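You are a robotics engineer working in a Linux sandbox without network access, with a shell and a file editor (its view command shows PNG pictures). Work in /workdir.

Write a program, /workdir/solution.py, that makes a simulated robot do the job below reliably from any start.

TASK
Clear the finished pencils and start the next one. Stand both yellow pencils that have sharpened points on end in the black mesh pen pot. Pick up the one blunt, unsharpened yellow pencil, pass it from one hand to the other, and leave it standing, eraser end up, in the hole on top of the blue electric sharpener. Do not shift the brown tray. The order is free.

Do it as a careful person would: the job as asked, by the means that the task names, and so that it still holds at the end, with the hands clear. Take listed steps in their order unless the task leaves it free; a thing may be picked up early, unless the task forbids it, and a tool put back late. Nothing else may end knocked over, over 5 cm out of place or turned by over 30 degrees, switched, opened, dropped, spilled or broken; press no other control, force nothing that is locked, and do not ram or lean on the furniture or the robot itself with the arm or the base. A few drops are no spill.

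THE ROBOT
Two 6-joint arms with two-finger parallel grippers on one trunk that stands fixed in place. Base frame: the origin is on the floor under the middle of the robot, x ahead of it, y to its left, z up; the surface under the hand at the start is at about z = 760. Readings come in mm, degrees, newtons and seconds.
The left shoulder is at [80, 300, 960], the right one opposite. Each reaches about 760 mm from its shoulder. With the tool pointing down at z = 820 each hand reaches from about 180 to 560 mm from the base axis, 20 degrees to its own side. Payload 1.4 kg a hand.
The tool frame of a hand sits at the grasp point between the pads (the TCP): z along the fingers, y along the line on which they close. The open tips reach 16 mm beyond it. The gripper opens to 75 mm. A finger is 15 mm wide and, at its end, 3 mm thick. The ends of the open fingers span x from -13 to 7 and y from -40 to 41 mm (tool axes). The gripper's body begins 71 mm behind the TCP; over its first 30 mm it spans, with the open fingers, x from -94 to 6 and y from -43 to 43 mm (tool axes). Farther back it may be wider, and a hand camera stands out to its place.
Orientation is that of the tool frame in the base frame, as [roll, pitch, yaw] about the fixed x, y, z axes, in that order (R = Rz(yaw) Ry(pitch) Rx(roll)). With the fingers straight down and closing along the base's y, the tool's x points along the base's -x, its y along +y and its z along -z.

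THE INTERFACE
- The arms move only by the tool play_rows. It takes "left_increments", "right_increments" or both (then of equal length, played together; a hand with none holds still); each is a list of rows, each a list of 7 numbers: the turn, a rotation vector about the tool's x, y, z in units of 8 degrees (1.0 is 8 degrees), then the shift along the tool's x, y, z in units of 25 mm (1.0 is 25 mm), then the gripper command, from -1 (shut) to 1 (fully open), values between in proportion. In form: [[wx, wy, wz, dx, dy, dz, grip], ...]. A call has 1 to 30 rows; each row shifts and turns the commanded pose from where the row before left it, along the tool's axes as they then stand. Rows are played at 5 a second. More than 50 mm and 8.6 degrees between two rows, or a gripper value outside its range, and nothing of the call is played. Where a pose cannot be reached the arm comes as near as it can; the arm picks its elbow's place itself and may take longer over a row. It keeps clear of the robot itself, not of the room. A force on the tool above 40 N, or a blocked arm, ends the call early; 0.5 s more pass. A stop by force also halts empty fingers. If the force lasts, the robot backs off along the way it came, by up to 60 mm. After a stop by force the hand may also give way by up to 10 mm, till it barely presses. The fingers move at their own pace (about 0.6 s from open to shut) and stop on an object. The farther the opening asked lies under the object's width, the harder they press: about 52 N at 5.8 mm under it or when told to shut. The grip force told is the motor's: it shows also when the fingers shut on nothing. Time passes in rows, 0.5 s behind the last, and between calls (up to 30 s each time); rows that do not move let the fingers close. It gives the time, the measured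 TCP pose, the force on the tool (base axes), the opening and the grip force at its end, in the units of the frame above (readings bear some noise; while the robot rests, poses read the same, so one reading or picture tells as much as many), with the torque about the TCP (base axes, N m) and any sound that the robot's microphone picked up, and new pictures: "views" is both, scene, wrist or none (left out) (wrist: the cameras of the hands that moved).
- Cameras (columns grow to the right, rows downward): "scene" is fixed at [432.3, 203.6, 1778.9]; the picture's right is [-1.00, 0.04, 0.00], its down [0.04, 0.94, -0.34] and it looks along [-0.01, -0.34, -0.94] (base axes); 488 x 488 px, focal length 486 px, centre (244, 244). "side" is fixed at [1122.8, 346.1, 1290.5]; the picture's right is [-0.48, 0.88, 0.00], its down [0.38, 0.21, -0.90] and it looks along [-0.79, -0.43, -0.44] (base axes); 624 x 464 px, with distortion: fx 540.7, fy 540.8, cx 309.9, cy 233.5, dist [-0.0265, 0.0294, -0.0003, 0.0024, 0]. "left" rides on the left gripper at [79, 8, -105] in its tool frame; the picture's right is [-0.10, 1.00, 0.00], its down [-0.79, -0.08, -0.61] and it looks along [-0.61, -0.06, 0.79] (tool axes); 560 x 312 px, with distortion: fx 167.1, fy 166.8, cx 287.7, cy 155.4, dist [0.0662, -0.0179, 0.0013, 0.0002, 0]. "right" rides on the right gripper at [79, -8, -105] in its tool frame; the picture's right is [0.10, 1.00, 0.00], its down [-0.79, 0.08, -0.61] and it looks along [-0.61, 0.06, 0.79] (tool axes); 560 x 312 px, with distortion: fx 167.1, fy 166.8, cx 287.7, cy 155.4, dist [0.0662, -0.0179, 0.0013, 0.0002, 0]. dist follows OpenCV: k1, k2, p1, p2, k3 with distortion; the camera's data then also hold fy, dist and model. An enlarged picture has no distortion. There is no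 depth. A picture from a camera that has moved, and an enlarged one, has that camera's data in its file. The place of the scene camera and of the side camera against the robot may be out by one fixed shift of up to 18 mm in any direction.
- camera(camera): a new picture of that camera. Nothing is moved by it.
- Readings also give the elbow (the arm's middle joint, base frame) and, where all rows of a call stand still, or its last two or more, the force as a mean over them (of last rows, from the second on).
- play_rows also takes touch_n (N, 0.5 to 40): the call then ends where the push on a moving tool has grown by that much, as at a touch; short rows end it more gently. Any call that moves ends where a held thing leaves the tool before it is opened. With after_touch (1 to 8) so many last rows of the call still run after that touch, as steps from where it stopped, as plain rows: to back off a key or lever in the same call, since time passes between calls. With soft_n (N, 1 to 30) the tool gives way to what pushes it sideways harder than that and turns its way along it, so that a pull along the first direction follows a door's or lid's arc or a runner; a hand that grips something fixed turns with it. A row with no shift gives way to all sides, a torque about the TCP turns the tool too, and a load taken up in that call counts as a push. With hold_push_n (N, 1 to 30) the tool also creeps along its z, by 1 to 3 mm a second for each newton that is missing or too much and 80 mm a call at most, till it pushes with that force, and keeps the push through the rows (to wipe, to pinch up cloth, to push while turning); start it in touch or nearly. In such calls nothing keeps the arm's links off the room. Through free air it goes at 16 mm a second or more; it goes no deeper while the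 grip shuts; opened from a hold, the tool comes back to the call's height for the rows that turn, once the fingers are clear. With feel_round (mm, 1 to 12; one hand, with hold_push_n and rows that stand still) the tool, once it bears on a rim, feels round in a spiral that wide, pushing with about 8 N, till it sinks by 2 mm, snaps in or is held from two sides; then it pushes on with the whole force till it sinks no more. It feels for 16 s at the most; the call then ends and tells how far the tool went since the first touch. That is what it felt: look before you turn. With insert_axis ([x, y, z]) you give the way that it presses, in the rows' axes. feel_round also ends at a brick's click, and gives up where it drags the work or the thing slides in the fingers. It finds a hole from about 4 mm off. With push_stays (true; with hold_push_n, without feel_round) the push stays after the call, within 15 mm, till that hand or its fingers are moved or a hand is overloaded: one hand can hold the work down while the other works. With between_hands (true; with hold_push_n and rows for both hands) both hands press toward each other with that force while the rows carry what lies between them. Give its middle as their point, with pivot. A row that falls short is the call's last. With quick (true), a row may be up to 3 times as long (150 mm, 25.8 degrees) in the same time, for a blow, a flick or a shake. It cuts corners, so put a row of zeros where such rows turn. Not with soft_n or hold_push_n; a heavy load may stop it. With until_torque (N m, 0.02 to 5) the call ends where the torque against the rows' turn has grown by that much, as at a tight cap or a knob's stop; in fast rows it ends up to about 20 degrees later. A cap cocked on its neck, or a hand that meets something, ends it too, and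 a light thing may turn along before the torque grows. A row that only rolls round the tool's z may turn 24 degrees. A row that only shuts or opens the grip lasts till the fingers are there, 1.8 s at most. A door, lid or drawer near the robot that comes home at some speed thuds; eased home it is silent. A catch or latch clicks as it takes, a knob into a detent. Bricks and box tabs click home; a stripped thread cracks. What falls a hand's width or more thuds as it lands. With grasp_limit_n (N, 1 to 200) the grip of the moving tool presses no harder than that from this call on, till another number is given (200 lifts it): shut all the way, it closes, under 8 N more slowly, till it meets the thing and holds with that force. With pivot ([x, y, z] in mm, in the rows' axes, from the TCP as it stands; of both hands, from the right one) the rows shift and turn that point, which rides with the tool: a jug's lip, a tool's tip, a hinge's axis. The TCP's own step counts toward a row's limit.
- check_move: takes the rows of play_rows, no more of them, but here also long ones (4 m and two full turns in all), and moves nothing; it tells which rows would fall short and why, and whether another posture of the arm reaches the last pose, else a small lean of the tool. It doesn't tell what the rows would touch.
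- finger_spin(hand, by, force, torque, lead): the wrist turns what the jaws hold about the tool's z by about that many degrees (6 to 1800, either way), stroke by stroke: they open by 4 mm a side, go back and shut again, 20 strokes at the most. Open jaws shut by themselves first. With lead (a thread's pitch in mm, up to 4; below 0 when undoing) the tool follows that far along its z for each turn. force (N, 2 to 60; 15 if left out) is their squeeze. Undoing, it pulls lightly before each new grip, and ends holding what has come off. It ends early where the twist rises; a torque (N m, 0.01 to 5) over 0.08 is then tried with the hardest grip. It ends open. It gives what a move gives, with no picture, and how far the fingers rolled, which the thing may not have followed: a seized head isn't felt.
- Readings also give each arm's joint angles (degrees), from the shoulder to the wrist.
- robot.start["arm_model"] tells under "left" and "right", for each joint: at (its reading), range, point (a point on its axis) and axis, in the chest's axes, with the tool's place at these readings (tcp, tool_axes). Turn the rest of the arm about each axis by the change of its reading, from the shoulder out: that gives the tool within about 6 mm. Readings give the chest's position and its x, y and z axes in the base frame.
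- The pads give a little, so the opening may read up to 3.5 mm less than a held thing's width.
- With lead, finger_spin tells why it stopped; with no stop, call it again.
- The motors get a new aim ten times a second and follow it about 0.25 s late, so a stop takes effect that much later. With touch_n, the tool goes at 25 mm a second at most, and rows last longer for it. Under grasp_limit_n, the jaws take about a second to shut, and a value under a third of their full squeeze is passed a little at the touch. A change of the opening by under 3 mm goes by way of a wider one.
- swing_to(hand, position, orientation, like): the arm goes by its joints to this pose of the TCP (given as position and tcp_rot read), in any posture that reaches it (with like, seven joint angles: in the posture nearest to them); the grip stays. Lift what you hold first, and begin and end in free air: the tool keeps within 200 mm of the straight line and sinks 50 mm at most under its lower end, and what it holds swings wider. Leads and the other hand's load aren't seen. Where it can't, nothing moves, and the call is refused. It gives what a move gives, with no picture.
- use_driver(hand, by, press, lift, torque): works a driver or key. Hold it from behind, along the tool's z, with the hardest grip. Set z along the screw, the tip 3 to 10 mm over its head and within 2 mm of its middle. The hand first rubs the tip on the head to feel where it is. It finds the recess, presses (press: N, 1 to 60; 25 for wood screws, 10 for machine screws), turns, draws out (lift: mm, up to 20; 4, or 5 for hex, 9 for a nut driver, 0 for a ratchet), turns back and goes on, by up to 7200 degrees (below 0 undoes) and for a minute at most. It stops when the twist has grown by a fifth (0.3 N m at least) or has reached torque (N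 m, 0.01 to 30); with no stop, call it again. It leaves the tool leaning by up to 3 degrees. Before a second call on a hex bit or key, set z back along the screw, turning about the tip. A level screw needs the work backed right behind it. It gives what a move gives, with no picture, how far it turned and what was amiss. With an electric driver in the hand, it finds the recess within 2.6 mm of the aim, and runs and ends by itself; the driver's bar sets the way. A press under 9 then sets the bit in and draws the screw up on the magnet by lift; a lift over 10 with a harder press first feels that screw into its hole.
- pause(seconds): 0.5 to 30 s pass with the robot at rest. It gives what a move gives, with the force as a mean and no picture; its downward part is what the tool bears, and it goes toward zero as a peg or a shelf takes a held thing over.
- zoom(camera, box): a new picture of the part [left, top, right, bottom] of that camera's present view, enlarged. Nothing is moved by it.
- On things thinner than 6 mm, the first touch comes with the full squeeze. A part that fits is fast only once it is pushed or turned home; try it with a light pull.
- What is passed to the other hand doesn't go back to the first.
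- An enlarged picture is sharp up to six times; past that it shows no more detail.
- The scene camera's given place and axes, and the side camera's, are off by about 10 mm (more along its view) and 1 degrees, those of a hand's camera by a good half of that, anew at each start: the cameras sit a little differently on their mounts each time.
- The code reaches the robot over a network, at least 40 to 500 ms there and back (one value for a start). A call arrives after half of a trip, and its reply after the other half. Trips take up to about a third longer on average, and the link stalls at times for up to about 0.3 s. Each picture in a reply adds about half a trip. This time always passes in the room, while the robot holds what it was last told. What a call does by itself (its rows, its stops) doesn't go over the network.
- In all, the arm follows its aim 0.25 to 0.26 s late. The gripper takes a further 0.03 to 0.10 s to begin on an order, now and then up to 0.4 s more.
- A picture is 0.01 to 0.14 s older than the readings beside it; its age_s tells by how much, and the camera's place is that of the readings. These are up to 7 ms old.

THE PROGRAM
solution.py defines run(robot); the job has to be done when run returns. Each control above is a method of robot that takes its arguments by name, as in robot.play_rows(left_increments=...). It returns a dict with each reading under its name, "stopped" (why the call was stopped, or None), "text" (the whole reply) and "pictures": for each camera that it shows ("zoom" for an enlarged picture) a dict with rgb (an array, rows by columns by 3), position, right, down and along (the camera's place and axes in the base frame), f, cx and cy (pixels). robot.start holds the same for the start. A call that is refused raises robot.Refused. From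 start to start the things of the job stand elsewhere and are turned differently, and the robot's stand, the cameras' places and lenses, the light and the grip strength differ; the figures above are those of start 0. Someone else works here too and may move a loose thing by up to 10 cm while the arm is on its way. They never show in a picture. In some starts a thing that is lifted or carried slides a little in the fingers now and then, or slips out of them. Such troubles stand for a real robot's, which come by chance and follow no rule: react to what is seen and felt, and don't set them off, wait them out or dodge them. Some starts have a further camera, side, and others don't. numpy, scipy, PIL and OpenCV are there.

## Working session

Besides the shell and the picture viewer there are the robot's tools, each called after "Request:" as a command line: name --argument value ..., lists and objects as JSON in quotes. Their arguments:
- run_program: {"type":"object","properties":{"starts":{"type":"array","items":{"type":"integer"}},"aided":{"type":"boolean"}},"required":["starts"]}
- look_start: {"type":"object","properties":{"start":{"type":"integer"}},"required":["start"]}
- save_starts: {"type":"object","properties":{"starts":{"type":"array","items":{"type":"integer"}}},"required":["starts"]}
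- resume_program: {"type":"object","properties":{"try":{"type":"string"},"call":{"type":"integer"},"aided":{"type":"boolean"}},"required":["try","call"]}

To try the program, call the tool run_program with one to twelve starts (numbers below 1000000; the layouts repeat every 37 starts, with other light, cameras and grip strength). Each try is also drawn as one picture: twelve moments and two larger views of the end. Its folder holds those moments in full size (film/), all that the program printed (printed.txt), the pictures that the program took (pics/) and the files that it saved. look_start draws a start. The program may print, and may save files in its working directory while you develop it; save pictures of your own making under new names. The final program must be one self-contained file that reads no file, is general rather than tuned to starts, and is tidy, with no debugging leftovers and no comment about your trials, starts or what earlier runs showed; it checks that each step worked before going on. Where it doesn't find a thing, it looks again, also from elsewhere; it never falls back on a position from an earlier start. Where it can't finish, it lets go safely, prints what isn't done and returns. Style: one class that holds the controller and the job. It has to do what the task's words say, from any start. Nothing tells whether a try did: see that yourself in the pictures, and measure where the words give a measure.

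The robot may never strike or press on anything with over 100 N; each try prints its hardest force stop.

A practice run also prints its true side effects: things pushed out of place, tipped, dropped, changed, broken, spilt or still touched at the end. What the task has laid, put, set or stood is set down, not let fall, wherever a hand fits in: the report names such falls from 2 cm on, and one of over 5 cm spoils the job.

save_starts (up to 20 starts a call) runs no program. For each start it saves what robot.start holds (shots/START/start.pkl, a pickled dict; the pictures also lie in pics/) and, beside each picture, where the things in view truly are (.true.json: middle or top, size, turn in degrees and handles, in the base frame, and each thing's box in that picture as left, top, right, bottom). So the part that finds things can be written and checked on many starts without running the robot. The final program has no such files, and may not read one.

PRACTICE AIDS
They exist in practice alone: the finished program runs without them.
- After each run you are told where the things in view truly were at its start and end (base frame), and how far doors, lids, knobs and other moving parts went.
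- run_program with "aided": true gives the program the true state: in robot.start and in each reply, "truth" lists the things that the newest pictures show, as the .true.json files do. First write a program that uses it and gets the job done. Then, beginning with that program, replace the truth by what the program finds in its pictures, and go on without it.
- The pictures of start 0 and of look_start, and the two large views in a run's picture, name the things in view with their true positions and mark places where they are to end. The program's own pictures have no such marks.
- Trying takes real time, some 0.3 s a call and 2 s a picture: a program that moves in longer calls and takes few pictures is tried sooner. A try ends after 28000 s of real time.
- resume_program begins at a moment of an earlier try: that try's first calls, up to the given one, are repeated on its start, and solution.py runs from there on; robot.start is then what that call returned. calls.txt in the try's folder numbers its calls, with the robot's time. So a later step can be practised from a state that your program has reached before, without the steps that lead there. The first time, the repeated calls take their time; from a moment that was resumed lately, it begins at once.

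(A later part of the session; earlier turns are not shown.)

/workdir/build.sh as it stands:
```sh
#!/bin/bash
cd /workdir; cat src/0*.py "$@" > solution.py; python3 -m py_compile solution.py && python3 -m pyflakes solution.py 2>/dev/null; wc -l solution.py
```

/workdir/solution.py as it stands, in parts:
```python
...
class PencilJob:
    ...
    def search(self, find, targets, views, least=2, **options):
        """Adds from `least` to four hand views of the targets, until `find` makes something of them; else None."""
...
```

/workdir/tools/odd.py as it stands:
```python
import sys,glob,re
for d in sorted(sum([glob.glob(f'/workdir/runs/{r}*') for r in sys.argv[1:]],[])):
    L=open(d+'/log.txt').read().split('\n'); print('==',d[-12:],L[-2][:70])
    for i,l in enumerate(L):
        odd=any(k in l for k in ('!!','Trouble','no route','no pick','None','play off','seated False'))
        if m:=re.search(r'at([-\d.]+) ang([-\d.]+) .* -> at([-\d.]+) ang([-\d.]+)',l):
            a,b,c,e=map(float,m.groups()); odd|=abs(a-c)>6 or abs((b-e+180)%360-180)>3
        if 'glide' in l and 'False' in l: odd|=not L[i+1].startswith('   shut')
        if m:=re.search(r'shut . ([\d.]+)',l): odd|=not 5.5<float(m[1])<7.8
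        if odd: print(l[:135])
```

Request:
run_program --starts '[181,182,184,185,186,187,188,189,190,191,195,197]'

```text
start 181: the program ran to its end; ended at 673 s after 375 calls; force stops 0; side effects: none; picture: runs/024_start181/film.png
truly, at the start (base frame, mm): sharpened pencil middle [522.0, -31.0, 764.0], turned 78.0 degrees; pen pot top [787.0, -45.0, 764.0], turned 53.0 degrees; sharpened pencil middle [634.0, -152.0, 820.0], turned -173.0 degrees; unsharpened pencil middle [644.0, -245.0, 821.0], turned 2.0 degrees; electric sharpener hole top [523.0, 191.0, 872.0], turned -96.0 degrees; steel ruler middle [503.0, -271.0, 780.0], turned -90.0 degrees; shavings bin middle [510.0, 203.0, 859.0], turned -96.0 degrees; sharpener rotor middle [523.0, 191.0, 874.0], turned to -0.0 degrees (shut 0.0, open 360.0); electric pencil sharpener middle [523.0, 191.0, 840.0], turned -96.0 degrees; small barrel plug middle [514.0, 137.0, 781.0], turned -6.0 degrees; eraser middle [460.0, 490.0, 766.0], turned -65.0 degrees; sharpener lead middle [598.0, 272.0, 771.0]; hole punch lever middle [625.0, -338.0, 846.0], turned to -0.0 degrees (shut 0.0, open 16.0); pencil tray middle [635.0, -262.0, 802.0], turned -90.0 degrees; hole punch middle [635.0, -338.0, 807.0], turned -90.0 degrees; extension cord middle [584.0, 181.0, 710.0]
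truly, at the end (base frame, mm): sharpened pencil middle [769.0, -52.0, 841.0], turned 21.0 degrees; pen pot top [787.0, -45.0, 764.0], turned 53.0 degrees; sharpened pencil middle [765.0, -30.0, 848.0], turned 179.0 degrees; unsharpened pencil middle [522.0, 191.0, 967.0], turned -90.0 degrees; electric sharpener hole top [523.0, 191.0, 872.0], turned -96.0 degrees; eraser middle [460.0, 490.0, 766.0], turned -65.0 degrees; thick black cable middle [484.0, -681.0, 753.0]; notepad middle [560.0, 650.0, 764.0], turned -86.0 degrees; hole punch lever middle [625.0, -337.0, 846.0], turned to -0.0 degrees (shut 0.0, open 16.0); sharpener rotor middle [523.0, 191.0, 874.0], turned to -0.0 degrees (shut 0.0, open 360.0); steel ruler middle [503.0, -271.0, 780.0], turned -90.0 degrees; shavings bin middle [510.0, 203.0, 859.0], turned -96.0 degrees
truly, parts that move: sharpener rotor turns from 0 (shut) to 360 (open) degrees: -0 at the start, -0 to -0 on the way, -0 at the end; hole punch lever turns from 0 (shut) to 16 (open) degrees: -0 at the start, -0 to -0 on the way, -0 at the end
Done.
[c375 p124 t673 r1063]

start 182: the program ran to its end; ended at 514 s after 272 calls; force stops 0; side effects: none; picture: runs/024_start182/film.png
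truly, at the start (base frame, mm): sharpened pencil middle [469.0, 3.0, 764.0], turned -119.0 degrees; pen pot top [652.0, -51.0, 764.0], turned -119.0 degrees; sharpened pencil middle [534.0, -152.0, 820.0], turned -173.0 degrees; unsharpened pencil middle [544.0, -245.0, 821.0], turned 2.0 degrees; electric sharpener hole top [423.0, 191.0, 872.0], turned -96.0 degrees; shavings bin middle [410.0, 203.0, 859.0], turned -96.0 degrees; steel ruler middle [403.0, -271.0, 780.0], turned -90.0 degrees; sharpener rotor middle [423.0, 191.0, 874.0], turned to -0.0 degrees (shut 0.0, open 360.0); electric pencil sharpener middle [423.0, 191.0, 840.0], turned -96.0 degrees; hole punch lever middle [525.0, -338.0, 846.0], turned to -0.0 degrees (shut 0.0, open 16.0); sharpener lead middle [498.0, 272.0, 771.0]; pencil tray middle [535.0, -262.0, 802.0], turned -90.0 degrees; hole punch middle [535.0, -338.0, 807.0], turned -90.0 degrees; small barrel plug middle [414.0, 137.0, 781.0], turned -6.0 degrees; eraser middle [360.0, 490.0, 766.0], turned -65.0 degrees; extension cord middle [484.0, 181.0, 710.0]
truly, at the end (base frame, mm): sharpened pencil middle [672.0, -51.0, 841.0], turned -179.0 degrees; pen pot top [652.0, -51.0, 764.0], turned -119.0 degrees; sharpened pencil middle [636.0, -68.0, 844.0], turned -106.0 degrees; unsharpened pencil middle [423.0, 191.0, 967.0], turned -109.0 degrees; electric sharpener hole top [423.0, 191.0, 872.0], turned -96.0 degrees; hole punch lever middle [525.0, -337.0, 846.0], turned to -0.0 degrees (shut 0.0, open 16.0); notepad middle [460.0, 650.0, 764.0], turned -86.0 degrees; thick black cable middle [384.0, -681.0, 753.0]; hole punch middle [535.0, -337.0, 807.0], turned -90.0 degrees; steel ruler middle [403.0, -271.0, 780.0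], turned -90.0 degrees; sharpener rotor middle [423.0, 191.0, 874.0], turned to -0.0 degrees (shut 0.0, open 360.0); thick cable connector middle [584.0, -674.0, 788.0], turned 27.0 degrees; shavings bin middle [410.0, 203.0, 859.0], turned -96.0 degrees; marker pen middle [600.0, 450.0, 769.0], turned -10.0 degrees; pencil tray middle [535.0, -261.0, 802.0], turned -90.0 degrees; sharpener lead middle [498.0, 272.0, 771.0]
truly, parts that move: sharpener rotor turns from 0 (shut) to 360 (open) degrees: -0 at the start, -0 to -0 on the way, -0 at the end; hole punch lever turns from 0 (shut) to 16 (open) degrees: -0 at the start, -0 to -0 on the way, -0 at the end; clamp lever turns from -3 (shut) to 75 (open) degrees: -0.5 at the start, -0.5 to -0.5 on the way, -0.5 at the end
Done.
[c272 p98 t514 r849]

start 184: the program ran to its end; ended at 610 s after 324 calls; force stops 0; side effects: none; picture: runs/024_start184/film.png
truly, at the start (base frame, mm): sharpened pencil middle [462.0, 61.0, 764.0], turned -129.0 degrees; pen pot top [753.0, 35.0, 764.0], turned 20.0 degrees; sharpened pencil middle [584.0, -102.0, 820.0], turned -173.0 degrees; unsharpened pencil middle [594.0, -195.0, 821.0], turned 2.0 degrees; electric sharpener hole top [473.0, 241.0, 872.0], turned -96.0 degrees; steel ruler middle [453.0, -221.0, 780.0], turned -90.0 degrees; shavings bin middle [460.0, 253.0, 859.0], turned -96.0 degrees; sharpener rotor middle [473.0, 241.0, 874.0], turned to -0.0 degrees (shut 0.0, open 360.0); hole punch lever middle [575.0, -288.0, 846.0], turned to -0.0 degrees (shut 0.0, open 16.0); electric pencil sharpener middle [473.0, 241.0, 840.0], turned -96.0 degrees; hole punch middle [585.0, -288.0, 807.0], turned -90.0 degrees; small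 barrel plug middle [464.0, 187.0, 781.0], turned -6.0 degrees; pencil tray middle [585.0, -212.0, 802.0], turned -90.0 degrees; sharpener lead middle [548.0, 322.0, 771.0]; square work board middle [661.0, -251.0, 782.0], turned -89.0 degrees; eraser middle [410.0, 540.0, 766.0], turned -65.0 degrees
truly, at the end (base frame, mm): sharpened pencil middle [732.0, 38.0, 843.0], turned 168.0 degrees; pen pot top [753.0, 35.0, 764.0], turned 20.0 degrees; sharpened pencil middle [735.0, 50.0, 845.0], turned 162.0 degrees; unsharpened pencil middle [473.0, 241.0, 967.0], turned -146.0 degrees; electric sharpener hole top [473.0, 241.0, 872.0], turned -96.0 degrees; thick black cable middle [434.0, -631.0, 753.0]; sharpener rotor middle [473.0, 241.0, 874.0], turned to -0.0 degrees (shut 0.0, open 360.0); shavings bin middle [460.0, 253.0, 859.0], turned -96.0 degrees; notepad middle [510.0, 700.0, 764.0], turned -86.0 degrees; electric pencil sharpener middle [473.0, 241.0, 840.0], turned -96.0 degrees; hole punch lever middle [575.0, -287.0, 846.0], turned to -0.0 degrees (shut 0.0, open 16.0); thin black lead middle [423.0, -753.0, 727.0]; sharpener lead middle [548.0, 322.0, 771.0]
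truly, parts that move: sharpener rotor turns from 0 (shut) to 360 (open) degrees: -0 at the start, -0 to -0 on the way, -0 at the end; hole punch lever turns from 0 (shut) to 16 (open) degrees: -0 at the start, -0 to -0 on the way, -0 at the end; clamp lever turns from -3 (shut) to 75 (open) degrees: -0.5 at the start, -0.5 to -0.5 on the way, -0.5 at the end
Done.
[c324 p114 t610 r992]

start 185: the program ran to its end; ended at 659 s after 322 calls; force stops 0; side effects: none; picture: runs/024_start185/film.png
truly, at the start (base frame, mm): sharpened pencil middle [364.0, -19.0, 764.0], turned 146.0 degrees; pen pot top [728.0, -79.0, 764.0], turned 29.0 degrees; sharpened pencil middle [534.0, -202.0, 820.0], turned -173.0 degrees; unsharpened pencil middle [544.0, -295.0, 821.0], turned 2.0 degrees; electric sharpener hole top [423.0, 141.0, 872.0], turned -96.0 degrees; steel ruler middle [403.0, -321.0, 780.0], turned -90.0 degrees; shavings bin middle [410.0, 153.0, 859.0], turned -96.0 degrees; hole punch lever middle [525.0, -388.0, 846.0], turned to -0.0 degrees (shut 0.0, open 16.0); sharpener rotor middle [423.0, 141.0, 874.0], turned to -0.0 degrees (shut 0.0, open 360.0); pencil tray middle [535.0, -312.0, 802.0], turned -90.0 degrees; sharpener lead middle [498.0, 222.0, 771.0]; electric pencil sharpener middle [423.0, 141.0, 840.0], turned -96.0 degrees; hole punch middle [535.0, -388.0, 807.0], turned -90.0 degrees; eraser middle [360.0, 440.0, 766.0], turned -65.0 degrees; small barrel plug middle [414.0, 87.0, 781.0], turned -6.0 degrees; square work board middle [611.0, -351.0, 782.0], turned -89.0 degrees
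truly, at the end (base frame, mm): sharpened pencil middle [745.0, -91.0, 842.0], turned 158.0 degrees; pen pot top [728.0, -79.0, 764.0], turned 29.0 degrees; sharpened pencil middle [751.0, -67.0, 846.0], turned -155.0 degrees; unsharpened pencil middle [423.0, 141.0, 967.0], turned -73.0 degrees; electric sharpener hole top [423.0, 141.0, 872.0], turned -96.0 degrees; hole punch lever middle [525.0, -388.0, 846.0], turned to -0.0 degrees (shut 0.0, open 16.0); eraser middle [360.0, 440.0, 766.0], turned -65.0 degrees; notepad middle [460.0, 600.0, 764.0], turned -86.0 degrees; steel ruler middle [403.0, -321.0, 780.0], turned -90.0 degrees; hole punch middle [535.0, -388.0, 807.0], turned -90.0 degrees; thick black cable middle [384.0, -731.0, 753.0]; pencil tray middle [535.0, -312.0, 802.0], turned -90.0 degrees; thick cable connector middle [584.0, -724.0, 788.0], turned 27.0 degrees
truly, parts that move: hole punch lever turns from 0 (shut) to 16 (open) degrees: -0 at the start, -0 to -0 on the way, -0 at the end; sharpener rotor turns from 0 (shut) to 360 (open) degrees: -0 at the start, -0 to -0 on the way, -0 at the end; outlet switch turns from -9 (shut) to 9 (open) degrees: 9 at the start, 9 to 9 on the way, 9 at the end; clamp lever turns from -3 (shut) to 75 (open) degrees: -0.5 at the start, -0.5 to -0.5 on the way, -0.5 at the end
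Done.
[c322 p110 t659 r1035]

start 186: the program ran to its end; ended at 585 s after 335 calls; force stops 0; side effects: none; picture: runs/024_start186/film.png
truly, at the start (base frame, mm): sharpened pencil middle [511.0, -50.0, 764.0], turned 133.0 degrees; pen pot top [782.0, -40.0, 764.0], turned 149.0 degrees; sharpened pencil middle [584.0, -152.0, 820.0], turned -173.0 degrees; unsharpened pencil middle [594.0, -245.0, 821.0], turned 2.0 degrees; electric sharpener hole top [473.0, 191.0, 872.0], turned -96.0 degrees; shavings bin middle [460.0, 203.0, 859.0], turned -96.0 degrees; steel ruler middle [453.0, -271.0, 780.0], turned -90.0 degrees; sharpener rotor middle [473.0, 191.0, 874.0], turned to -0.0 degrees (shut 0.0, open 360.0); electric pencil sharpener middle [473.0, 191.0, 840.0], turned -96.0 degrees; hole punch lever middle [575.0, -338.0, 846.0], turned to -0.0 degrees (shut 0.0, open 16.0); sharpener lead middle [548.0, 272.0, 771.0]; small barrel plug middle [464.0, 137.0, 781.0], turned -6.0 degrees; pencil tray middle [585.0, -262.0, 802.0], turned -90.0 degrees; hole punch middle [585.0, -338.0, 807.0], turned -90.0 degrees; eraser middle [410.0, 490.0, 766.0], turned -65.0 degrees; extension cord middle [534.0, 181.0, 710.0]
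truly, at the end (base frame, mm): sharpened pencil middle [761.0, -45.0, 843.0], turned -160.0 degrees; pen pot top [782.0, -40.0, 764.0], turned 149.0 degrees; sharpened pencil middle [759.0, -24.0, 849.0], turned -180.0 degrees; unsharpened pencil middle [473.0, 191.0, 967.0], turned -102.0 degrees; electric sharpener hole top [473.0, 191.0, 872.0], turned -96.0 degrees; eraser middle [410.0, 490.0, 766.0], turned -65.0 degrees; thick black cable middle [434.0, -681.0, 753.0]; notepad middle [510.0, 650.0, 764.0], turned -86.0 degrees; hole punch lever middle [575.0, -337.0, 846.0], turned to -0.0 degrees (shut 0.0, open 16.0); sharpener rotor middle [473.0, 191.0, 874.0], turned to -0.0 degrees (shut 0.0, open 360.0); steel ruler middle [453.0, -271.0, 780.0], turned -90.0 degrees; shavings bin middle [460.0, 203.0, 859.0], turned -96.0 degrees; hole punch middle [585.0, -337.0, 807.0], turned -90.0 degrees
truly, parts that move: sharpener rotor turns from 0 (shut) to 360 (open) degrees: -0 at the start, -0 to -0 on the way, -0 at the end; hole punch lever turns from 0 (shut) to 16 (open) degrees: -0 at the start, -0 to -0 on the way, -0 at the end; clamp lever turns from -3 (shut) to 75 (open) degrees: -0.5 at the start, -0.5 to -0.5 on the way, -0.5 at the end
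Done.
[c335 p110 t585 r955]

start 187: the program ran to its end; ended at 577 s after 272 calls; force stops 0; side effects: none; picture: runs/024_start187/film.png
truly, at the start (base frame, mm): sharpened pencil middle [471.0, -70.0, 764.0], turned 138.0 degrees; pen pot top [729.0, -23.0, 764.0], turned 48.0 degrees; sharpened pencil middle [534.0, -152.0, 820.0], turned -173.0 degrees; unsharpened pencil middle [544.0, -245.0, 821.0], turned 2.0 degrees; electric sharpener hole top [423.0, 191.0, 872.0], turned -96.0 degrees; shavings bin middle [410.0, 203.0, 859.0], turned -96.0 degrees; steel ruler middle [403.0, -271.0, 780.0], turned -90.0 degrees; sharpener rotor middle [423.0, 191.0, 874.0], turned to -0.0 degrees (shut 0.0, open 360.0); electric pencil sharpener middle [423.0, 191.0, 840.0], turned -96.0 degrees; hole punch lever middle [525.0, -338.0, 846.0], turned to -0.0 degrees (shut 0.0, open 16.0); sharpener lead middle [498.0, 272.0, 771.0]; pencil tray middle [535.0, -262.0, 802.0], turned -90.0 degrees; hole punch middle [535.0, -338.0, 807.0], turned -90.0 degrees; small barrel plug middle [414.0, 137.0, 781.0], turned -6.0 degrees; eraser middle [360.0, 490.0, 766.0], turned -65.0 degrees; extension cord middle [484.0, 181.0, 710.0]
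truly, at the end (base frame, mm): sharpened pencil middle [747.0, -35.0, 844.0], turned -45.0 degrees; pen pot top [729.0, -23.0, 764.0], turned 48.0 degrees; sharpened pencil middle [739.0, -39.0, 842.0], turned 134.0 degrees; unsharpened pencil middle [422.0, 191.0, 967.0], turned -63.0 degrees; electric sharpener hole top [423.0, 191.0, 872.0], turned -96.0 degrees; eraser middle [360.0, 490.0, 766.0], turned -65.0 degrees; hole punch lever middle [525.0, -338.0, 846.0], turned to -0.0 degrees (shut 0.0, open 16.0); notepad middle [460.0, 650.0, 764.0], turned -86.0 degrees; thick black cable middle [384.0, -681.0, 753.0]; sharpener rotor middle [423.0, 191.0, 874.0], turned to -0.0 degrees (shut 0.0, open 360.0); hole punch middle [535.0, -338.0, 807.0], turned -90.0 degrees; shavings bin middle [410.0, 203.0, 859.0], turned -96.0 degrees; steel ruler middle [403.0, -271.0, 780.0], turned -90.0 degrees; thick cable connector middle [584.0, -674.0, 788.0], turned 27.0 degrees; marker pen middle [600.0, 450.0, 769.0], turned -10.0 degrees; electric pencil sharpener middle [423.0, 191.0, 840.0], turned -96.0 degrees
truly, parts that move: sharpener rotor turns from 0 (shut) to 360 (open) degrees: -0 at the start, -0 to -0 on the way, -0 at the end; hole punch lever turns from 0 (shut) to 16 (open) degrees: -0 at the start, -0 to -0 on the way, -0 at the end; clamp lever turns from -3 (shut) to 75 (open) degrees: -0.5 at the start, -0.5 to -0.5 on the way, -0.5 at the end
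Done.
[c272 p98 t576 r875]

start 188: the program ran to its end; ended at 662 s after 330 calls; force stops 0; side effects: none; picture: runs/024_start188/film.png
truly, at the start (base frame, mm): sharpened pencil middle [514.0, -47.0, 764.0], turned -76.0 degrees; pen pot top [621.0, 1.0, 764.0], turned 1.0 degrees; sharpened pencil middle [584.0, -152.0, 820.0], turned -173.0 degrees; unsharpened pencil middle [594.0, -245.0, 821.0], turned 2.0 degrees; electric sharpener hole top [473.0, 191.0, 872.0], turned -96.0 degrees; shavings bin middle [460.0, 203.0, 859.0], turned -96.0 degrees; steel ruler middle [453.0, -271.0, 780.0], turned -90.0 degrees; electric pencil sharpener middle [473.0, 191.0, 840.0], turned -96.0 degrees; hole punch lever middle [575.0, -338.0, 846.0], turned to -0.0 degrees (shut 0.0, open 16.0); sharpener lead middle [548.0, 272.0, 771.0]; small barrel plug middle [464.0, 137.0, 781.0], turned -6.0 degrees; pencil tray middle [585.0, -262.0, 802.0], turned -90.0 degrees; hole punch middle [585.0, -338.0, 807.0], turned -90.0 degrees; eraser middle [410.0, 490.0, 766.0], turned -65.0 degrees; extension cord middle [534.0, 181.0, 710.0]; square work board middle [661.0, -301.0, 782.0], turned -89.0 degrees
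truly, at the end (base frame, mm): sharpened pencil middle [643.0, 2.0, 843.0], turned -5.0 degrees; pen pot top [621.0, 1.0, 764.0], turned 1.0 degrees; sharpened pencil middle [600.0, 4.0, 844.0], turned 159.0 degrees; unsharpened pencil middle [473.0, 191.0, 967.0], turned -79.0 degrees; electric sharpener hole top [473.0, 191.0, 872.0], turned -96.0 degrees; eraser middle [410.0, 490.0, 766.0], turned -65.0 degrees; thick black cable middle [434.0, -681.0, 753.0]; hole punch lever middle [575.0, -338.0, 846.0], turned to -0.0 degrees (shut 0.0, open 16.0); notepad middle [510.0, 650.0, 764.0], turned -86.0 degrees; steel ruler middle [453.0, -271.0, 780.0], turned -90.0 degrees; shavings bin middle [460.0, 203.0, 859.0], turned -96.0 degrees; hole punch middle [585.0, -338.0, 807.0], turned -90.0 degrees
truly, parts that move: hole punch lever turns from 0 (shut) to 16 (open) degrees: -0 at the start, -0 to -0 on the way, -0 at the end; sharpener rotor turns from 0 (shut) to 360 (open) degrees: -0 at the start, -0 to -0 on the way, -0 at the end
Done.
[c330 p112 t662 r1017]

start 189: the program ran to its end; ended at 601 s after 327 calls; force stops 0; side effects: none; picture: runs/024_start189/film.png
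truly, at the start (base frame, mm): sharpened pencil middle [531.0, -93.0, 764.0], turned 79.0 degrees; pen pot top [745.0, -88.0, 764.0], turned 168.0 degrees; sharpened pencil middle [584.0, -202.0, 820.0], turned -173.0 degrees; unsharpened pencil middle [594.0, -295.0, 821.0], turned 2.0 degrees; electric sharpener hole top [473.0, 141.0, 872.0], turned -96.0 degrees; steel ruler middle [453.0, -321.0, 780.0], turned -90.0 degrees; shavings bin middle [460.0, 153.0, 859.0], turned -96.0 degrees; sharpener rotor middle [473.0, 141.0, 874.0], turned to -0.0 degrees (shut 0.0, open 360.0); eraser middle [410.0, 440.0, 766.0], turned -65.0 degrees; electric pencil sharpener middle [473.0, 141.0, 840.0], turned -96.0 degrees; hole punch lever middle [575.0, -388.0, 846.0], turned to -0.0 degrees (shut 0.0, open 16.0); sharpener lead middle [548.0, 222.0, 771.0]; pencil tray middle [585.0, -312.0, 802.0], turned -90.0 degrees; hole punch middle [585.0, -388.0, 807.0], turned -90.0 degrees; small barrel plug middle [464.0, 87.0, 781.0], turned -6.0 degrees; extension cord middle [534.0, 131.0, 710.0]
truly, at the end (base frame, mm): sharpened pencil middle [767.0, -89.0, 843.0], turned 5.0 degrees; pen pot top [746.0, -88.0, 764.0], turned 168.0 degrees; sharpened pencil middle [764.0, -80.0, 842.0], turned -173.0 degrees; unsharpened pencil middle [473.0, 141.0, 967.0], turned -38.0 degrees; electric sharpener hole top [473.0, 141.0, 872.0], turned -96.0 degrees; eraser middle [410.0, 440.0, 766.0], turned -65.0 degrees; hole punch lever middle [575.0, -388.0, 846.0], turned to -0.0 degrees (shut 0.0, open 16.0); notepad middle [510.0, 600.0, 764.0], turned -86.0 degrees; steel ruler middle [453.0, -321.0, 780.0], turned -90.0 degrees; thick black cable middle [434.0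, -731.0, 753.0]; hole punch middle [585.0, -388.0, 807.0], turned -90.0 degrees; pencil tray middle [585.0, -312.0, 802.0], turned -90.0 degrees
truly, parts that move: sharpener rotor turns from 0 (shut) to 360 (open) degrees: -0 at the start, -0 to -0 on the way, -0 at the end; hole punch lever turns from 0 (shut) to 16 (open) degrees: -0 at the start, -0 to -0 on the way, -0 at the end; clamp lever turns from -3 (shut) to 75 (open) degrees: -0.5 at the start, -0.5 to -0.5 on the way, -0.5 at the end
Done.
[c327 p111 t601 r987]

start 190: the program ran to its end; ended at 498 s after 271 calls; force stops 0; side effects: none; picture: runs/024_start190/film.png
truly, at the start (base frame, mm): sharpened pencil middle [466.0, -80.0, 764.0], turned -1.0 degrees; pen pot top [596.0, 37.0, 764.0], turned -11.0 degrees; sharpened pencil middle [584.0, -152.0, 820.0], turned -173.0 degrees; unsharpened pencil middle [594.0, -245.0, 821.0], turned 2.0 degrees; electric sharpener hole top [473.0, 191.0, 872.0], turned -96.0 degrees; shavings bin middle [460.0, 203.0, 859.0], turned -96.0 degrees; steel ruler middle [453.0, -271.0, 780.0], turned -90.0 degrees; electric pencil sharpener middle [473.0, 191.0, 840.0], turned -96.0 degrees; hole punch lever middle [575.0, -338.0, 846.0], turned to -0.0 degrees (shut 0.0, open 16.0); sharpener lead middle [548.0, 272.0, 771.0]; small barrel plug middle [464.0, 137.0, 781.0], turned -6.0 degrees; pencil tray middle [585.0, -262.0, 802.0], turned -90.0 degrees; hole punch middle [585.0, -338.0, 807.0], turned -90.0 degrees; eraser middle [410.0, 490.0, 766.0], turned -65.0 degrees; extension cord middle [534.0, 181.0, 710.0]; square work board middle [661.0, -301.0, 782.0], turned -89.0 degrees
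truly, at the end (base frame, mm): sharpened pencil middle [617.0, 41.0, 844.0], turned 8.0 degrees; pen pot top [596.0, 37.0, 764.0], turned -11.0 degrees; sharpened pencil middle [593.0, 13.0, 846.0], turned -129.0 degrees; unsharpened pencil middle [473.0, 191.0, 967.0], turned -92.0 degrees; electric sharpener hole top [473.0, 191.0, 872.0], turned -96.0 degrees; eraser middle [410.0, 490.0, 766.0], turned -65.0 degrees; thick black cable middle [434.0, -681.0, 753.0]; hole punch lever middle [575.0, -338.0, 846.0], turned to -0.0 degrees (shut 0.0, open 16.0); notepad middle [510.0, 650.0, 764.0], turned -86.0 degrees; steel ruler middle [453.0, -271.0, 780.0], turned -90.0 degrees; shavings bin middle [460.0, 203.0, 859.0], turned -96.0 degrees; hole punch middle [585.0, -338.0, 807.0], turned -90.0 degrees
truly, parts that move: hole punch lever turns from 0 (shut) to 16 (open) degrees: -0 at the start, -0 to -0 on the way, -0 at the end; sharpener rotor turns from 0 (shut) to 360 (open) degrees: -0 at the start, -0 to -0 on the way, -0 at the end
Done.
[c271 p98 t498 r804]

start 191: the program ran to its end; ended at 480 s after 264 calls; force stops 0; side effects: none; picture: runs/024_start191/film.png
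truly, at the start (base frame, mm): sharpened pencil middle [419.0, -62.0, 764.0], turned -50.0 degrees; pen pot top [550.0, -24.0, 764.0], turned 3.0 degrees; sharpened pencil middle [534.0, -152.0, 820.0], turned -173.0 degrees; unsharpened pencil middle [544.0, -245.0, 821.0], turned 2.0 degrees; electric sharpener hole top [423.0, 191.0, 872.0], turned -96.0 degrees; shavings bin middle [410.0, 203.0, 859.0], turned -96.0 degrees; steel ruler middle [403.0, -271.0, 780.0], turned -90.0 degrees; sharpener rotor middle [423.0, 191.0, 874.0], turned to -0.0 degrees (shut 0.0, open 360.0); electric pencil sharpener middle [423.0, 191.0, 840.0], turned -96.0 degrees; hole punch lever middle [525.0, -338.0, 846.0], turned to -0.0 degrees (shut 0.0, open 16.0); sharpener lead middle [498.0, 272.0, 771.0]; pencil tray middle [535.0, -262.0, 802.0], turned -90.0 degrees; hole punch middle [535.0, -338.0, 807.0], turned -90.0 degrees; small barrel plug middle [414.0, 137.0, 781.0], turned -6.0 degrees; eraser middle [360.0, 490.0, 766.0], turned -65.0 degrees; extension cord middle [484.0, 181.0, 710.0]
truly, at the end (base frame, mm): sharpened pencil middle [569.0, -19.0, 842.0], turned -174.0 degrees; pen pot top [550.0, -24.0, 764.0], turned 3.0 degrees; sharpened pencil middle [529.0, -18.0, 844.0], turned 148.0 degrees; unsharpened pencil middle [423.0, 191.0, 967.0], turned 155.0 degrees; electric sharpener hole top [423.0, 191.0, 872.0], turned -96.0 degrees; hole punch lever middle [525.0, -337.0, 846.0], turned to -0.0 degrees (shut 0.0, open 16.0); notepad middle [460.0, 650.0, 764.0], turned -86.0 degrees; thick black cable middle [384.0, -681.0, 753.0]; hole punch middle [535.0, -337.0, 807.0], turned -90.0 degrees; steel ruler middle [403.0, -271.0, 780.0],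 turned -90.0 degrees; thick cable connector middle [584.0, -674.0, 788.0], turned 27.0 degrees; shavings bin middle [410.0, 203.0, 859.0], turned -96.0 degrees; marker pen middle [600.0, 450.0, 769.0], turned -10.0 degrees; pencil tray middle [535.0, -262.0, 802.0], turned -90.0 degrees
truly, parts that move: sharpener rotor turns from 0 (shut) to 360 (open) degrees: -0 at the start, -0 to -0 on the way, -0 at the end; hole punch lever turns from 0 (shut) to 16 (open) degrees: -0 at the start, -0 to -0 on the way, -0 at the end; outlet switch turns from -9 (shut) to 9 (open) degrees: 9 at the start, 9 to 9 on the way, 9 at the end
Done.
[c264 p97 t480 r819]

start 195: the program ran to its end; ended at 672 s after 332 calls; force stops 0; side effects: none; picture: runs/024_start195/film.png
truly, at the start (base frame, mm): sharpened pencil middle [383.0, -75.0, 764.0], turned -121.0 degrees; pen pot top [741.0, -30.0, 764.0], turned -44.0 degrees; sharpened pencil middle [534.0, -202.0, 820.0], turned -173.0 degrees; unsharpened pencil middle [544.0, -295.0, 821.0], turned 2.0 degrees; electric sharpener hole top [423.0, 141.0, 872.0], turned -96.0 degrees; steel ruler middle [403.0, -321.0, 780.0], turned -90.0 degrees; shavings bin middle [410.0, 153.0, 859.0], turned -96.0 degrees; hole punch lever middle [525.0, -388.0, 846.0], turned to -0.0 degrees (shut 0.0, open 16.0); sharpener rotor middle [423.0, 141.0, 874.0], turned to -0.0 degrees (shut 0.0, open 360.0); pencil tray middle [535.0, -312.0, 802.0], turned -90.0 degrees; sharpener lead middle [498.0, 222.0, 771.0]; electric pencil sharpener middle [423.0, 141.0, 840.0], turned -96.0 degrees; eraser middle [360.0, 440.0, 766.0], turned -65.0 degrees; hole punch middle [535.0, -388.0, 807.0], turned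 -90.0 degrees; small barrel plug middle [414.0, 87.0, 781.0], turned -6.0 degrees; square work board middle [611.0, -351.0, 782.0], turned -89.0 degrees
truly, at the end (base frame, mm): sharpened pencil middle [755.0, -43.0, 841.0], turned 137.0 degrees; pen pot top [741.0, -30.0, 764.0], turned -44.0 degrees; sharpened pencil middle [748.0, -54.0, 845.0], turned 149.0 degrees; unsharpened pencil middle [423.0, 141.0, 967.0], turned -81.0 degrees; electric sharpener hole top [423.0, 141.0, 872.0], turned -96.0 degrees; eraser middle [360.0, 440.0, 766.0], turned -65.0 degrees; hole punch lever middle [525.0, -388.0, 846.0], turned to -0.0 degrees (shut 0.0, open 16.0); notepad middle [460.0, 600.0, 764.0], turned -86.0 degrees; steel ruler middle [403.0, -321.0, 780.0], turned -90.0 degrees; hole punch middle [535.0, -388.0, 807.0], turned -90.0 degrees; thick black cable middle [384.0, -731.0, 753.0]; pencil tray middle [535.0, -312.0, 802.0], turned -90.0 degrees; marker pen middle [600.0, 400.0, 769.0], turned -10.0 degrees; thick cable connector middle [584.0, -724.0, 788.0], turned 27.0 degrees
truly, parts that move: hole punch lever turns from 0 (shut) to 16 (open) degrees: -0 at the start, -0 to -0 on the way, -0 at the end; sharpener rotor turns from 0 (shut) to 360 (open) degrees: -0 at the start, -0 to -0 on the way, -0 at the end; outlet switch turns from -9 (shut) to 9 (open) degrees: 9 at the start, 9 to 9 on the way, 9 at the end; clamp lever turns from -3 (shut) to 75 (open) degrees: -0.5 at the start, -0.5 to -0.5 on the way, -0.5 at the end
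Done.
[c332 p111 t672 r1111]

start 197: the program ran to its end; ended at 594 s after 286 calls; force stops 0; side effects: none; picture: runs/024_start197/film.png
truly, at the start (base frame, mm): sharpened pencil middle [418.0, -130.0, 764.0], turned -23.0 degrees; pen pot top [615.0, -21.0, 764.0], turned 73.0 degrees; sharpened pencil middle [534.0, -202.0, 820.0], turned -173.0 degrees; unsharpened pencil middle [544.0, -295.0, 821.0], turned 2.0 degrees; electric sharpener hole top [423.0, 141.0, 872.0], turned -96.0 degrees; steel ruler middle [403.0, -321.0, 780.0], turned -90.0 degrees; shavings bin middle [410.0, 153.0, 859.0], turned -96.0 degrees; hole punch lever middle [525.0, -388.0, 846.0], turned to -0.0 degrees (shut 0.0, open 16.0); sharpener rotor middle [423.0, 141.0, 874.0], turned to -0.0 degrees (shut 0.0, open 360.0); pencil tray middle [535.0, -312.0, 802.0], turned -90.0 degrees; sharpener lead middle [498.0, 222.0, 771.0]; electric pencil sharpener middle [423.0, 141.0, 840.0], turned -96.0 degrees; eraser middle [360.0, 440.0, 766.0], turned -65.0 degrees; hole punch middle [535.0, -388.0, 807.0], turned -90.0 degrees; small barrel plug middle [414.0, 87.0, 781.0], turned -6.0 degrees; square work board middle [611.0, -351.0, 782.0], turned -89.0 degrees
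truly, at the end (base frame, mm): sharpened pencil middle [602.0, -36.0, 841.0], turned 41.0 degrees; pen pot top [615.0, -21.0, 764.0], turned 73.0 degrees; sharpened pencil middle [631.0, -9.0, 842.0], turned -159.0 degrees; unsharpened pencil middle [423.0, 140.0, 967.0], turned -91.0 degrees; electric sharpener hole top [423.0, 141.0, 872.0], turned -96.0 degrees; hole punch lever middle [525.0, -388.0, 846.0], turned to -0.0 degrees (shut 0.0, open 16.0); eraser middle [360.0, 440.0, 766.0], turned -65.0 degrees; notepad middle [460.0, 600.0, 764.0], turned -86.0 degrees; steel ruler middle [403.0, -321.0, 780.0], turned -90.0 degrees; hole punch middle [535.0, -388.0, 807.0], turned -90.0 degrees; thick black cable middle [384.0, -731.0, 753.0]; pencil tray middle [535.0, -312.0, 802.0], turned -90.0 degrees; thick cable connector middle [584.0, -724.0, 788.0], turned 27.0 degrees
truly, parts that move: hole punch lever turns from 0 (shut) to 16 (open) degrees: -0 at the start, -0 to -0 on the way, -0 at the end; sharpener rotor turns from 0 (shut) to 360 (open) degrees: -0 at the start, -0 to -0 on the way, -0 at the end; outlet switch turns from -9 (shut) to 9 (open) degrees: 9 at the start, 9 to 9 on the way, 9 at the end; clamp lever turns from -3 (shut) to 75 (open) degrees: -0.5 at the start, -0.5 to -0.5 on the way, -0.5 at the end
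Done.
[c286 p102 t594 r970]
```

```bash
cd /workdir; python3 tools/odd.py 024 | grep -v "grip \[[0-9]*, [0-9]*\].*> None" | cut -c1-120; cat src/03_calibration.py; cat dev/faults.py
```

```text
== 024_start181 [c375 p124 t673 r1063] misses [2.6 0.4 4.8 0.8]
   play off 269 left miss [-0.4  1.7 -9.2] 1.0deg F[ 6.4 -3.2 -2.2] [-28.2  62.8  58.5 -38.3  -4.1   9.4] elbow min 39.3
== 024_start182 [c272 p98 t514 r849] misses [2.9 0.4 5.4 0.8]
   play off 112 right miss [ 1.3 -0.4 -9.9] 1.0deg F[ 8.7 -0.7  1.8] [ -2.5  48.5  27.9  24.5 -70.5 -83.3] elbow min 25.
   play off 225 right miss [-5.7 -7.4 15.2] 2.0deg F[-0.5  0.5  0.8] [ 41.2  -3.7 112.3 -26.8 -47.4 -82.7] elbow min 76.
   play off 227 right miss [  6.3   7.1 -19.9] 2.0deg F[-9.9 -3.3 -3.5] [ 21.2  41.7  28.7   5.  -64.2 -69.8] elbow min 
   play off 234 right miss [ 7.8 -1.  -5.4] 2.0deg F[2.2 2.4 2. ] [ 29.4  50.4  22.1  41.5 -56.5 -91.6] elbow min 22.1 t
== 024_start184 [c324 p114 t610 r992] misses [2.7 0.5 4.4 0.8]
   play off 123 left miss [-0.5  0.8 -9.3] 1.0deg F[ 5.5 -2.1 -2.2] [-28.6  60.   57.6 -29.4 -28.6  -0.3] elbow min 39.8
== 024_start185 [c322 p110 t659 r1035] misses [2.5 0.4 4.2 0.8]
   glide r False 7 miss [2.1 1.  3.1] 0.5deg F[ 0.4 -0.1  6.5] lead 12.0
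== 024_start186 [c335 p110 t585 r955] misses [2.8 0.5 4.7 0.8]
   play off 214 right miss [-1.3 -0.7 10.9] 1.9deg F[ 4.4 -0.1 -0.2] [ -2.5  48.5  27.9  24.5 -70.5 -83.3] elbow min 27.
   play off 223 left miss [ -0.    2.  -10.8] 0.9deg F[ 6.5 -2.9 -2.2] [-27.3  59.   56.7 -24.4  -4.5   8.4] elbow min 3
== 024_start187 [c272 p98 t576 r875] misses [2.  0.4 4.6 0.7]
   play off 164 right miss [-0.4 -0.1 -9.9] 0.9deg F[ 8.4  4.6 -2.6] [ 33.6  62.9  59.4 -31.   49.4  15.1] elbow min 46.
== 024_start188 [c330 p112 t662 r1017] misses [3.  0.5 5.9 0.9]
   play off 218 right miss [ -0.8  -2.  -10.2] 1.1deg F[ 2.9 -0.2 -0.9] [ 13.1  46.9  47.7  56.8 -53.5 100.5] elbow min 
   play off 326 left miss [-9.  -1.4 -5.4] 1.7deg F[-3.8 -0.3 -1.8] [ 2.8 24.6 51.  68.5 40.4 70.1] elbow min 51.0 t: 64
== 024_start189 [c327 p111 t601 r987] misses [3.1 0.5 6.1 0.8]
   grip [97, 98, 99] at155.0 ang8.0 y[0. 0.] dep0.3 -> at161.1 ang7.6 y[ 2.6 -0.5] dep2.2
   play off 285 right miss [-7.2  3.8 -8.1] 1.0deg F[-0.9 -1.1 -0.3] [ 31.4   9.3 119.2 -43.  -42.7 -83.9] elbow min 67.
   play off 324 right miss [ 7.4 -7.2 11.6] 1.3deg F[-6.6 -3.1 -2.6] [ 30.9  34.7  47.9  33.  -57.8  46.3] elbow min 47.
== 024_start190 [c271 p98 t498 r804] misses [2.7 0.4 5.3 0.8]
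   play off 119 right miss [ -1.6   1.5 -10. ] 1.1deg F[-1.  -0.1 -3.3] [ 37.2  40.3  68.1 -11.6  25.1   5.2] elbow min 
== 024_start191 [c264 p97 t480 r819] misses [2.8 0.4 4.6 0.7]
== 024_start195 [c332 p111 t672 r1111] misses [2.9 0.4 5.4 0.9]
   play off 52 right miss [ 1.   1.9 10.8] 1.4deg F[1.3 0.9 0.9] [ 37.  42.  26.  82.   8. -54.] elbow min 26.0 t: 109.4
   glide r False 14 miss [-0.4 -0.6  1. ] 0.3deg F[-1.7  0.   6.9] lead 12.1
== 024_start197 [c286 p102 t594 r970] misses [2.9 0.4 4.9 0.7]
   play off 52 right miss [1.8 2.  9.2] 1.6deg F[3.1 2.1 2. ] [ 37.  42.  26.  82.   8. -54.] elbow min 26.0 t: 108.2 le
   play off 116 right miss [-0.5  1.1 -9. ] 1.2deg F[ 6.3 -1.  -1.4] [ 10.3  45.6  56.2  48.8 -69.7 100.6] elbow min 56.
# ------------------------------------------------------------- calibration

HAND_VIEW_SPREAD = np.r_[[0.09] * 3, [0.7] * 3]
FIXED_VIEW_SPREAD = np.r_[[1.0] * 3, [18.0] * 3]


def hand_camera_pose(arm, view):
    """The true pose of a hand's camera, from the joint angles read with its picture."""
    mount = inverse(forward(NOMINAL[arm.hand], view.q)) @ view.given
    return forward(arm, view.q + joint_errors(arm, view.q, view.slack)) @ mount @ small_pose(arm.errors[MOUNT])


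def camera_jacobian(arm, view, T):
    """How a hand's camera turns and shifts with each of its arm's errors."""
    def about(points, axes):
        return np.hstack([axes, np.radians(np.cross(axes, T[:3, 3] - points))]).T

    joints = about(*arm_chain(arm, view.q)[1:])
    torques, sides = joint_loads(arm, view.q, view.slack)
    return np.hstack([joints, np.kron(np.eye(2), T[:3, :3]), about(arm.base[:3, 3], np.eye(3)), np.eye(6)[:, 3:],
                      joints * torques, joints * sides])


def find_features(view):
    """Rays (camera frame, z = 1) and descriptors of features, in the picture and in its map of the desk."""
    grey = (255 * (view.grey / 255) ** 0.7).astype(np.uint8)
    mask = cv2.erode(np.uint8(view.free == FAR), np.ones((9, 9)), borderValue=0)
    desk = desk_grid(20)
    on_desk = pixels(view, desk).astype(np.float32)
    desk_mask = sample(mask, on_desk, 0) * (unit(desk - eye(view))[..., 2] < -0.45)
    found, codes = [np.zeros((0, 2))], [np.zeros((0, 128), np.float32)]
    for image, allowed, back in ((grey, mask, None), (sample(grey, on_desk), desk_mask, on_desk)):
        keys, code = cv2.SIFT_create(900, contrastThreshold=0.012).detectAndCompute(image, allowed)
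        if keys:
            uv = np.array([k.pt for k in keys]) - 0.25
            found.append(camera_rays(view, uv if back is None else sample(back, uv))[:, :2])
            codes.append(np.sqrt(code / code.sum(1, keepdims=True)))
    return np.vstack(found), np.vstack(codes)


def link_features(features, poses, tolerance):
    """Tracks of (view, feature) that look alike and whose rays meet within `tolerance` (rad)."""
    sights = [unit(np.c_[f, np.ones(len(f))]) @ T[:3, :3].T for (f, _), T in zip(features, poses)]
    rough, links = tolerance > 0.03, []
    for i in range(len(features)):
        for j in range(i):
            if min(len(sights[i]), len(sights[j])) < 8:
                continue
            distance = np.sqrt(np.maximum(2 - 2 * features[i][1] @ features[j][1].T, 0))
            a, b = np.arange(len(distance)), distance.argmin(1)
            nearest = np.partition(distance, 1, axis=1)
            plane = unit(np.cross(poses[i][:3, 3] - poses[j][:3, 3] + 1e-6, sights[i]))
            good = ((nearest[:, 0] < (0.75 if rough else 0.85) * nearest[:, 1]) & (distance.argmin(0)[b] == a)
                    & (np.abs((plane * sights[j][b]).sum(1)) < tolerance))
            a, b = a[good], b[good]
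            if rough:
                if len(a) < 12:
                    continue
                pairs = features[i][0][a], features[j][0][b]
                agree = cv2.findEssentialMat(*pairs, np.eye(3), cv2.RANSAC, 0.99, 0.005)[1]
                if agree is None or agree.sum() < 10:
                    continue
                a, b = a[agree[:, 0] > 0], b[agree[:, 0] > 0]
            links += [(distance[m, n], (i, m), (j, n)) for m, n in zip(a, b)]
    track_of = {}
    for _, a, b in sorted(links):
        first, second = track_of.setdefault(a, dict([a])), track_of.setdefault(b, dict([b]))
        if not first.keys() & second.keys():
            first.update(second)
            track_of.update({item: first for item in second.items()})
    return [t for t in {id(t): t for t in track_of.values()}.values() if len(t) >= 3]


def reduced_system(poses, points, seen_by, owner, seen, scale):
    """Normal equations of the reprojection error in the poses alone, and the step of the points."""
    R, offset = poses[seen_by, :3, :3], points[owner] - poses[seen_by, :3, 3]
    local = np.einsum("nji,nj->ni", R, offset)
    depth = np.maximum(local[:, 2:], 30)
    miss = local[:, :2] / depth - seen
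    weight = (local[:, 2] > 30) / (scale**2 + (miss**2).sum(1))
    by_local = np.dstack([np.tile(np.eye(2), (len(R), 1, 1)), -local[:, :2] / depth]) / depth[:, :, None]
    by_point = by_local @ R.transpose(0, 2, 1)
    by_pose = np.dstack([np.radians(np.cross(by_point, offset[:, None, :])), -by_point])
    pose_t, point_t = (weight[:, None, None] * J.transpose(0, 2, 1) for J in (by_pose, by_point))
    n, m = len(poses), len(points)
    U, V, W = np.zeros((n, n, 6, 6)), np.tile(1e-4 * np.eye(3), (m, 1, 1)), np.zeros((m, n, 6, 3))
    pose_slope, point_slope = np.zeros((n, 6, 1)), np.zeros((m, 3, 1))
    np.add.at(U, (seen_by, seen_by), pose_t @ by_pose)
    np.add.at(V, owner, point_t @ by_point)
    np.add.at(pose_slope, seen_by, pose_t @ miss[:, :, None])
    np.add.at(point_slope, owner, point_t @ miss[:, :, None])
    W[owner, seen_by] = pose_t @ by_point
    W, V = W.reshape(m, 6 * n, 3), np.linalg.inv(V)
    WV = W @ V
    S = U.transpose(0, 2, 1, 3).reshape(6 * n, 6 * n) - np.tensordot(WV, W, ([0, 2], [0, 2]))
    slope = pose_slope.ravel() - (WV @ point_slope).sum(0)[:, 0]
    return S, slope, lambda step: -(V @ point_slope)[:, :, 0] - step @ WV, np.hypot(*miss.T)


def calibrate(views):
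    """Bundle adjustment of both arms' errors and of the views' poses.

    Returns the arms, each view's pose, and how many of its features agree with the result.
    """
    features = [find_features(view) for view in views]
    n, k = len(views), len(USUAL_ERRORS)
    guess = np.r_[USUAL_ERRORS, USUAL_ERRORS, np.zeros(6 * n)]
    view_spreads = [HAND_VIEW_SPREAD if view.camera in SIDE else FIXED_VIEW_SPREAD for view in views]
    spread = np.concatenate([ERROR_SPREAD, ERROR_SPREAD, *view_spreads])
    part = {"left": slice(0, k), "right": slice(k, 2 * k)}
    state = guess.copy()

    def model():
        arms = {hand: make_arm(hand, state[part[hand]]) for hand in SIDE}
        poses, J = [], np.hstack([np.zeros((6 * n, 2 * k)), np.eye(6 * n)])
        for i, (view, rest) in enumerate(zip(views, state[2 * k:].reshape(n, 6))):
            T = view.given
            if view.camera in SIDE:
                T = hand_camera_pose(arms[view.camera], view)
                J[6 * i:6 * i + 6, part[view.camera]] = camera_jacobian(arms[view.camera], view, T)
            poses.append(pose(turn(rest[:3], 1.0) @ T[:3, :3], T[:3, 3] + rest[3:]))
        return arms, np.array(poses), J

    agreeing = np.zeros(n)
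    for tolerance, scales in ((0.15, (0.03, 0.01, 0.004)), (0.012, (0.004, 0.003))):
        tracks = link_features(features, model()[1], tolerance)
        if not tracks:
            break
        owner, seen_by = np.array([(t, i) for t, track in enumerate(tracks) for i in track]).T
        seen = np.array([features[i][0][f] for track in tracks for i, f in track.items()])
        for scale in scales:
            poses = model()[1]
            sights = np.einsum("nij,nj->ni", poses[seen_by, :3, :3], unit(np.c_[seen, np.ones(len(seen))]))
            points = meeting_points(poses[seen_by, :3, 3], sights, owner, len(tracks))
            for _ in range(6):
                _, poses, J = model()
                S, slope, point_step, miss = reduced_system(poses, points, seen_by, owner, seen, scale)
                step = -np.linalg.solve(J.T @ S @ J + np.diag(spread**-2), J.T @ slope + (state - guess) / spread**2)
                state = state + step
                points += point_step(J @ step)
        agreeing = np.bincount(seen_by, miss < 0.006, n)
    return *model()[:2], agreeing



# ================= fault injection (development only)
START=int(os.getcwd().split('start')[-1])
FAULTS=['drop:put_in_pot:0.15','drop:put_in_pot:0.6','drop:hand_over:0.1','drop:hand_over:0.7','drop:put_in_sharpener:0.3','drop:put_in_sharpener:0.99',
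        'drop2:put_in_pot:0.1','drop2:put_in_pot:0.99','pot','pencil','sharpener','loose']
FAULT=FAULTS[START%len(FAULTS)].split(':')
class Faulty(Dev):
    stage=None; fired=False; count=0
    def play(s,hand,path):
        if not s.fired and FAULT[0].startswith('drop') and s.stage==FAULT[1] and s.carries(hand) and (FAULT[0]=='drop' or len(s.potted)==1):
            s.fired=True; k=max(1,int(float(FAULT[2])*len(path)+.5)); super().play(hand,path[:k])
            say('   FAULT drop at',s.held_ends().ravel())
            s.robot.play_rows(**{hand+'_increments':[[0,0,0,0,0,0,-.3]]*4+[[0,0,0,0,0,0,-1]]*4}); path=path[k-1:]
        if FAULT[0]=='loose' and s.carries(hand) and s.stage and s.stage not in getattr(s,'did',[]):
            s.did=getattr(s,'did',[])+[s.stage]; say('   FAULT loose')
            s.robot.play_rows(**{hand+'_increments':[[0,0,0,0,0,0,-1]]*8},grasp_limit_n=1)
            super().play(hand,path); path=path[-1:]
            s.robot.play_rows(**{hand+'_increments':[[0,0,0,0,0,0,-1]]*8},grasp_limit_n=200)
        super().play(hand,path)
    def choose_pencil(s):
        if FAULT[0]=='pencil' and s.count<6:
            s.count+=1
            if s.count%2:
                p=sorted(s.lying,key=lambda p:(p.blunt,p.ends[:,2].max()))[0]; p.ends=p.ends+[[25,30,0],[20,45,0]]; say('   FAULT pencil')
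        return super().choose_pencil()
def _stage(name):
    f=getattr(Dev,name)
    def g(s):
        s.stage=name
        if name=='put_in_pot' and FAULT[0]=='pot' and s.count<4:
            s.count+=1
            if s.count%2:
                d=np.array([-50,-55,0] if s.count==1 else [15,20,0]); s.pot=s.pot+np.r_[d,0,0,0,0]; s.potted=[e+d for e in s.potted]; say('   FAULT pot')
        if name=='put_in_sharpener' and FAULT[0]=='sharpener' and s.count<2:
            s.count+=1; s.sharpener=s.sharpener+np.r_[(-50,-60) if s.count==1 else (8,9),0,0,0,0,0]; say('   FAULT sharpener')
        try: return f(s)
        finally: s.stage=None
    setattr(Faulty,name,g)
for _n in ('put_in_pot','hand_over','put_in_sharpener'): _stage(_n)
def run(robot):
    import sys
    out=sys.stdout; sys.stdout=open('log.txt','w')
    job=Faulty(Spy(robot))
    try: job.run(); say(job.stamp())
    except Exception: traceback.print_exc(file=sys.stdout); raise
    finally:
        sys.stdout.close(); sys.stdout=out
        print(FAULT,*[l[:110] for l in open('log.txt') if l.startswith(('Trouble','Done','Not done'))][:8],job.stamp(),sep='')
```

```bash
cd /workdir && ./build.sh && awk 'length>120{print FILENAME": "FNR": "length}' solution.py; python3 - <<'E'
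import ast,re,collections
src=open('/workdir/solution.py').read(); t=ast.parse(src)
words=collections.Counter(re.findall(r'[A-Za-z_]\w*',src))
defs=[n.name for n in ast.walk(t) if isinstance(n,(ast.FunctionDef,ast.ClassDef))]
glob=[x.id for n in t.body if isinstance(n,ast.Assign) for tg in n.targets for x in ast.walk(tg) if isinstance(x,ast.Name)]
imps=[(a.asname or a.name) for n in t.body if isinstance(n,(ast.Import,ast.ImportFrom)) for a in n.names]
print('unused',[d for d in defs+glob+imps if words[d]<2])
for f in ast.walk(t):
    if isinstance(f,ast.FunctionDef):
        st={x.id for x in ast.walk(f) if isinstance(x,ast.Name) and isinstance(x.ctx,ast.Store)}|{a.arg for a in f.args.args}
        ld={x.id for x in ast.walk(f) if isinstance(x,ast.Name) and isinstance(x.ctx,ast.Load)}
        if st-ld-{'_','self'}: print(f.name,st-ld)
import builtins,symtable
def und(tb,g):
    for s in tb.get_symbols():
        if s.is_global() and s.is_referenced() and s.get_name() not in g and not hasattr(builtins,s.get_name()): print('undefined',tb.get_name(),s.get_name())
    for c in tb.get_children(): und(c,g)
tb=symtable.symtable(src,'s','exec'); und(tb,{s.get_name() for s in tb.get_symbols() if s.is_assigned() or s.is_imported() or s.is_namespace()})
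print([l for l in src.split('\n') if re.search(r'open\(|pickle|trial[s ]|debug|start \d|earlier run|truth',l)])
import random; r=random.Random(7); L=list(range(37)); r.shuffle(L); print([l+37*r.randrange(10,27000) for l in L])
E
grep -n "print(" solution.py; md5sum solution.py
```

```text
1854 solution.py
unused ['__init__']
['            trial = state.reshape(2, 3)', '                beyond = ((trial - eye(view)) * np.cross(plane, unit(tips - eye(view)))).sum(1)', '            return np.concatenate([np.arcsinh(np.concatenate(found)), ((trial - guess) @ axes / spread).ravel()])']
[175237, 655918, 143167, 692537, 374398, 679652, 989851, 827221, 219510, 125312, 705479, 692934, 774994, 228152, 451859, 118507, 664480, 863750, 76496, 684632, 72638, 750865, 250069, 602225, 825287, 645049, 518808, 942702, 381212, 564860, 710300, 549789, 438750, 363787, 301575, 963489, 218320]
1834:            print(f"Trouble: {trouble}.")
1850:        print("Not done: " + "; ".join(self.left_to_do()) + "." if self.left_to_do() else "Done.")
971fdaa8f60bb516ee6f80c19aed7342  solution.py
```

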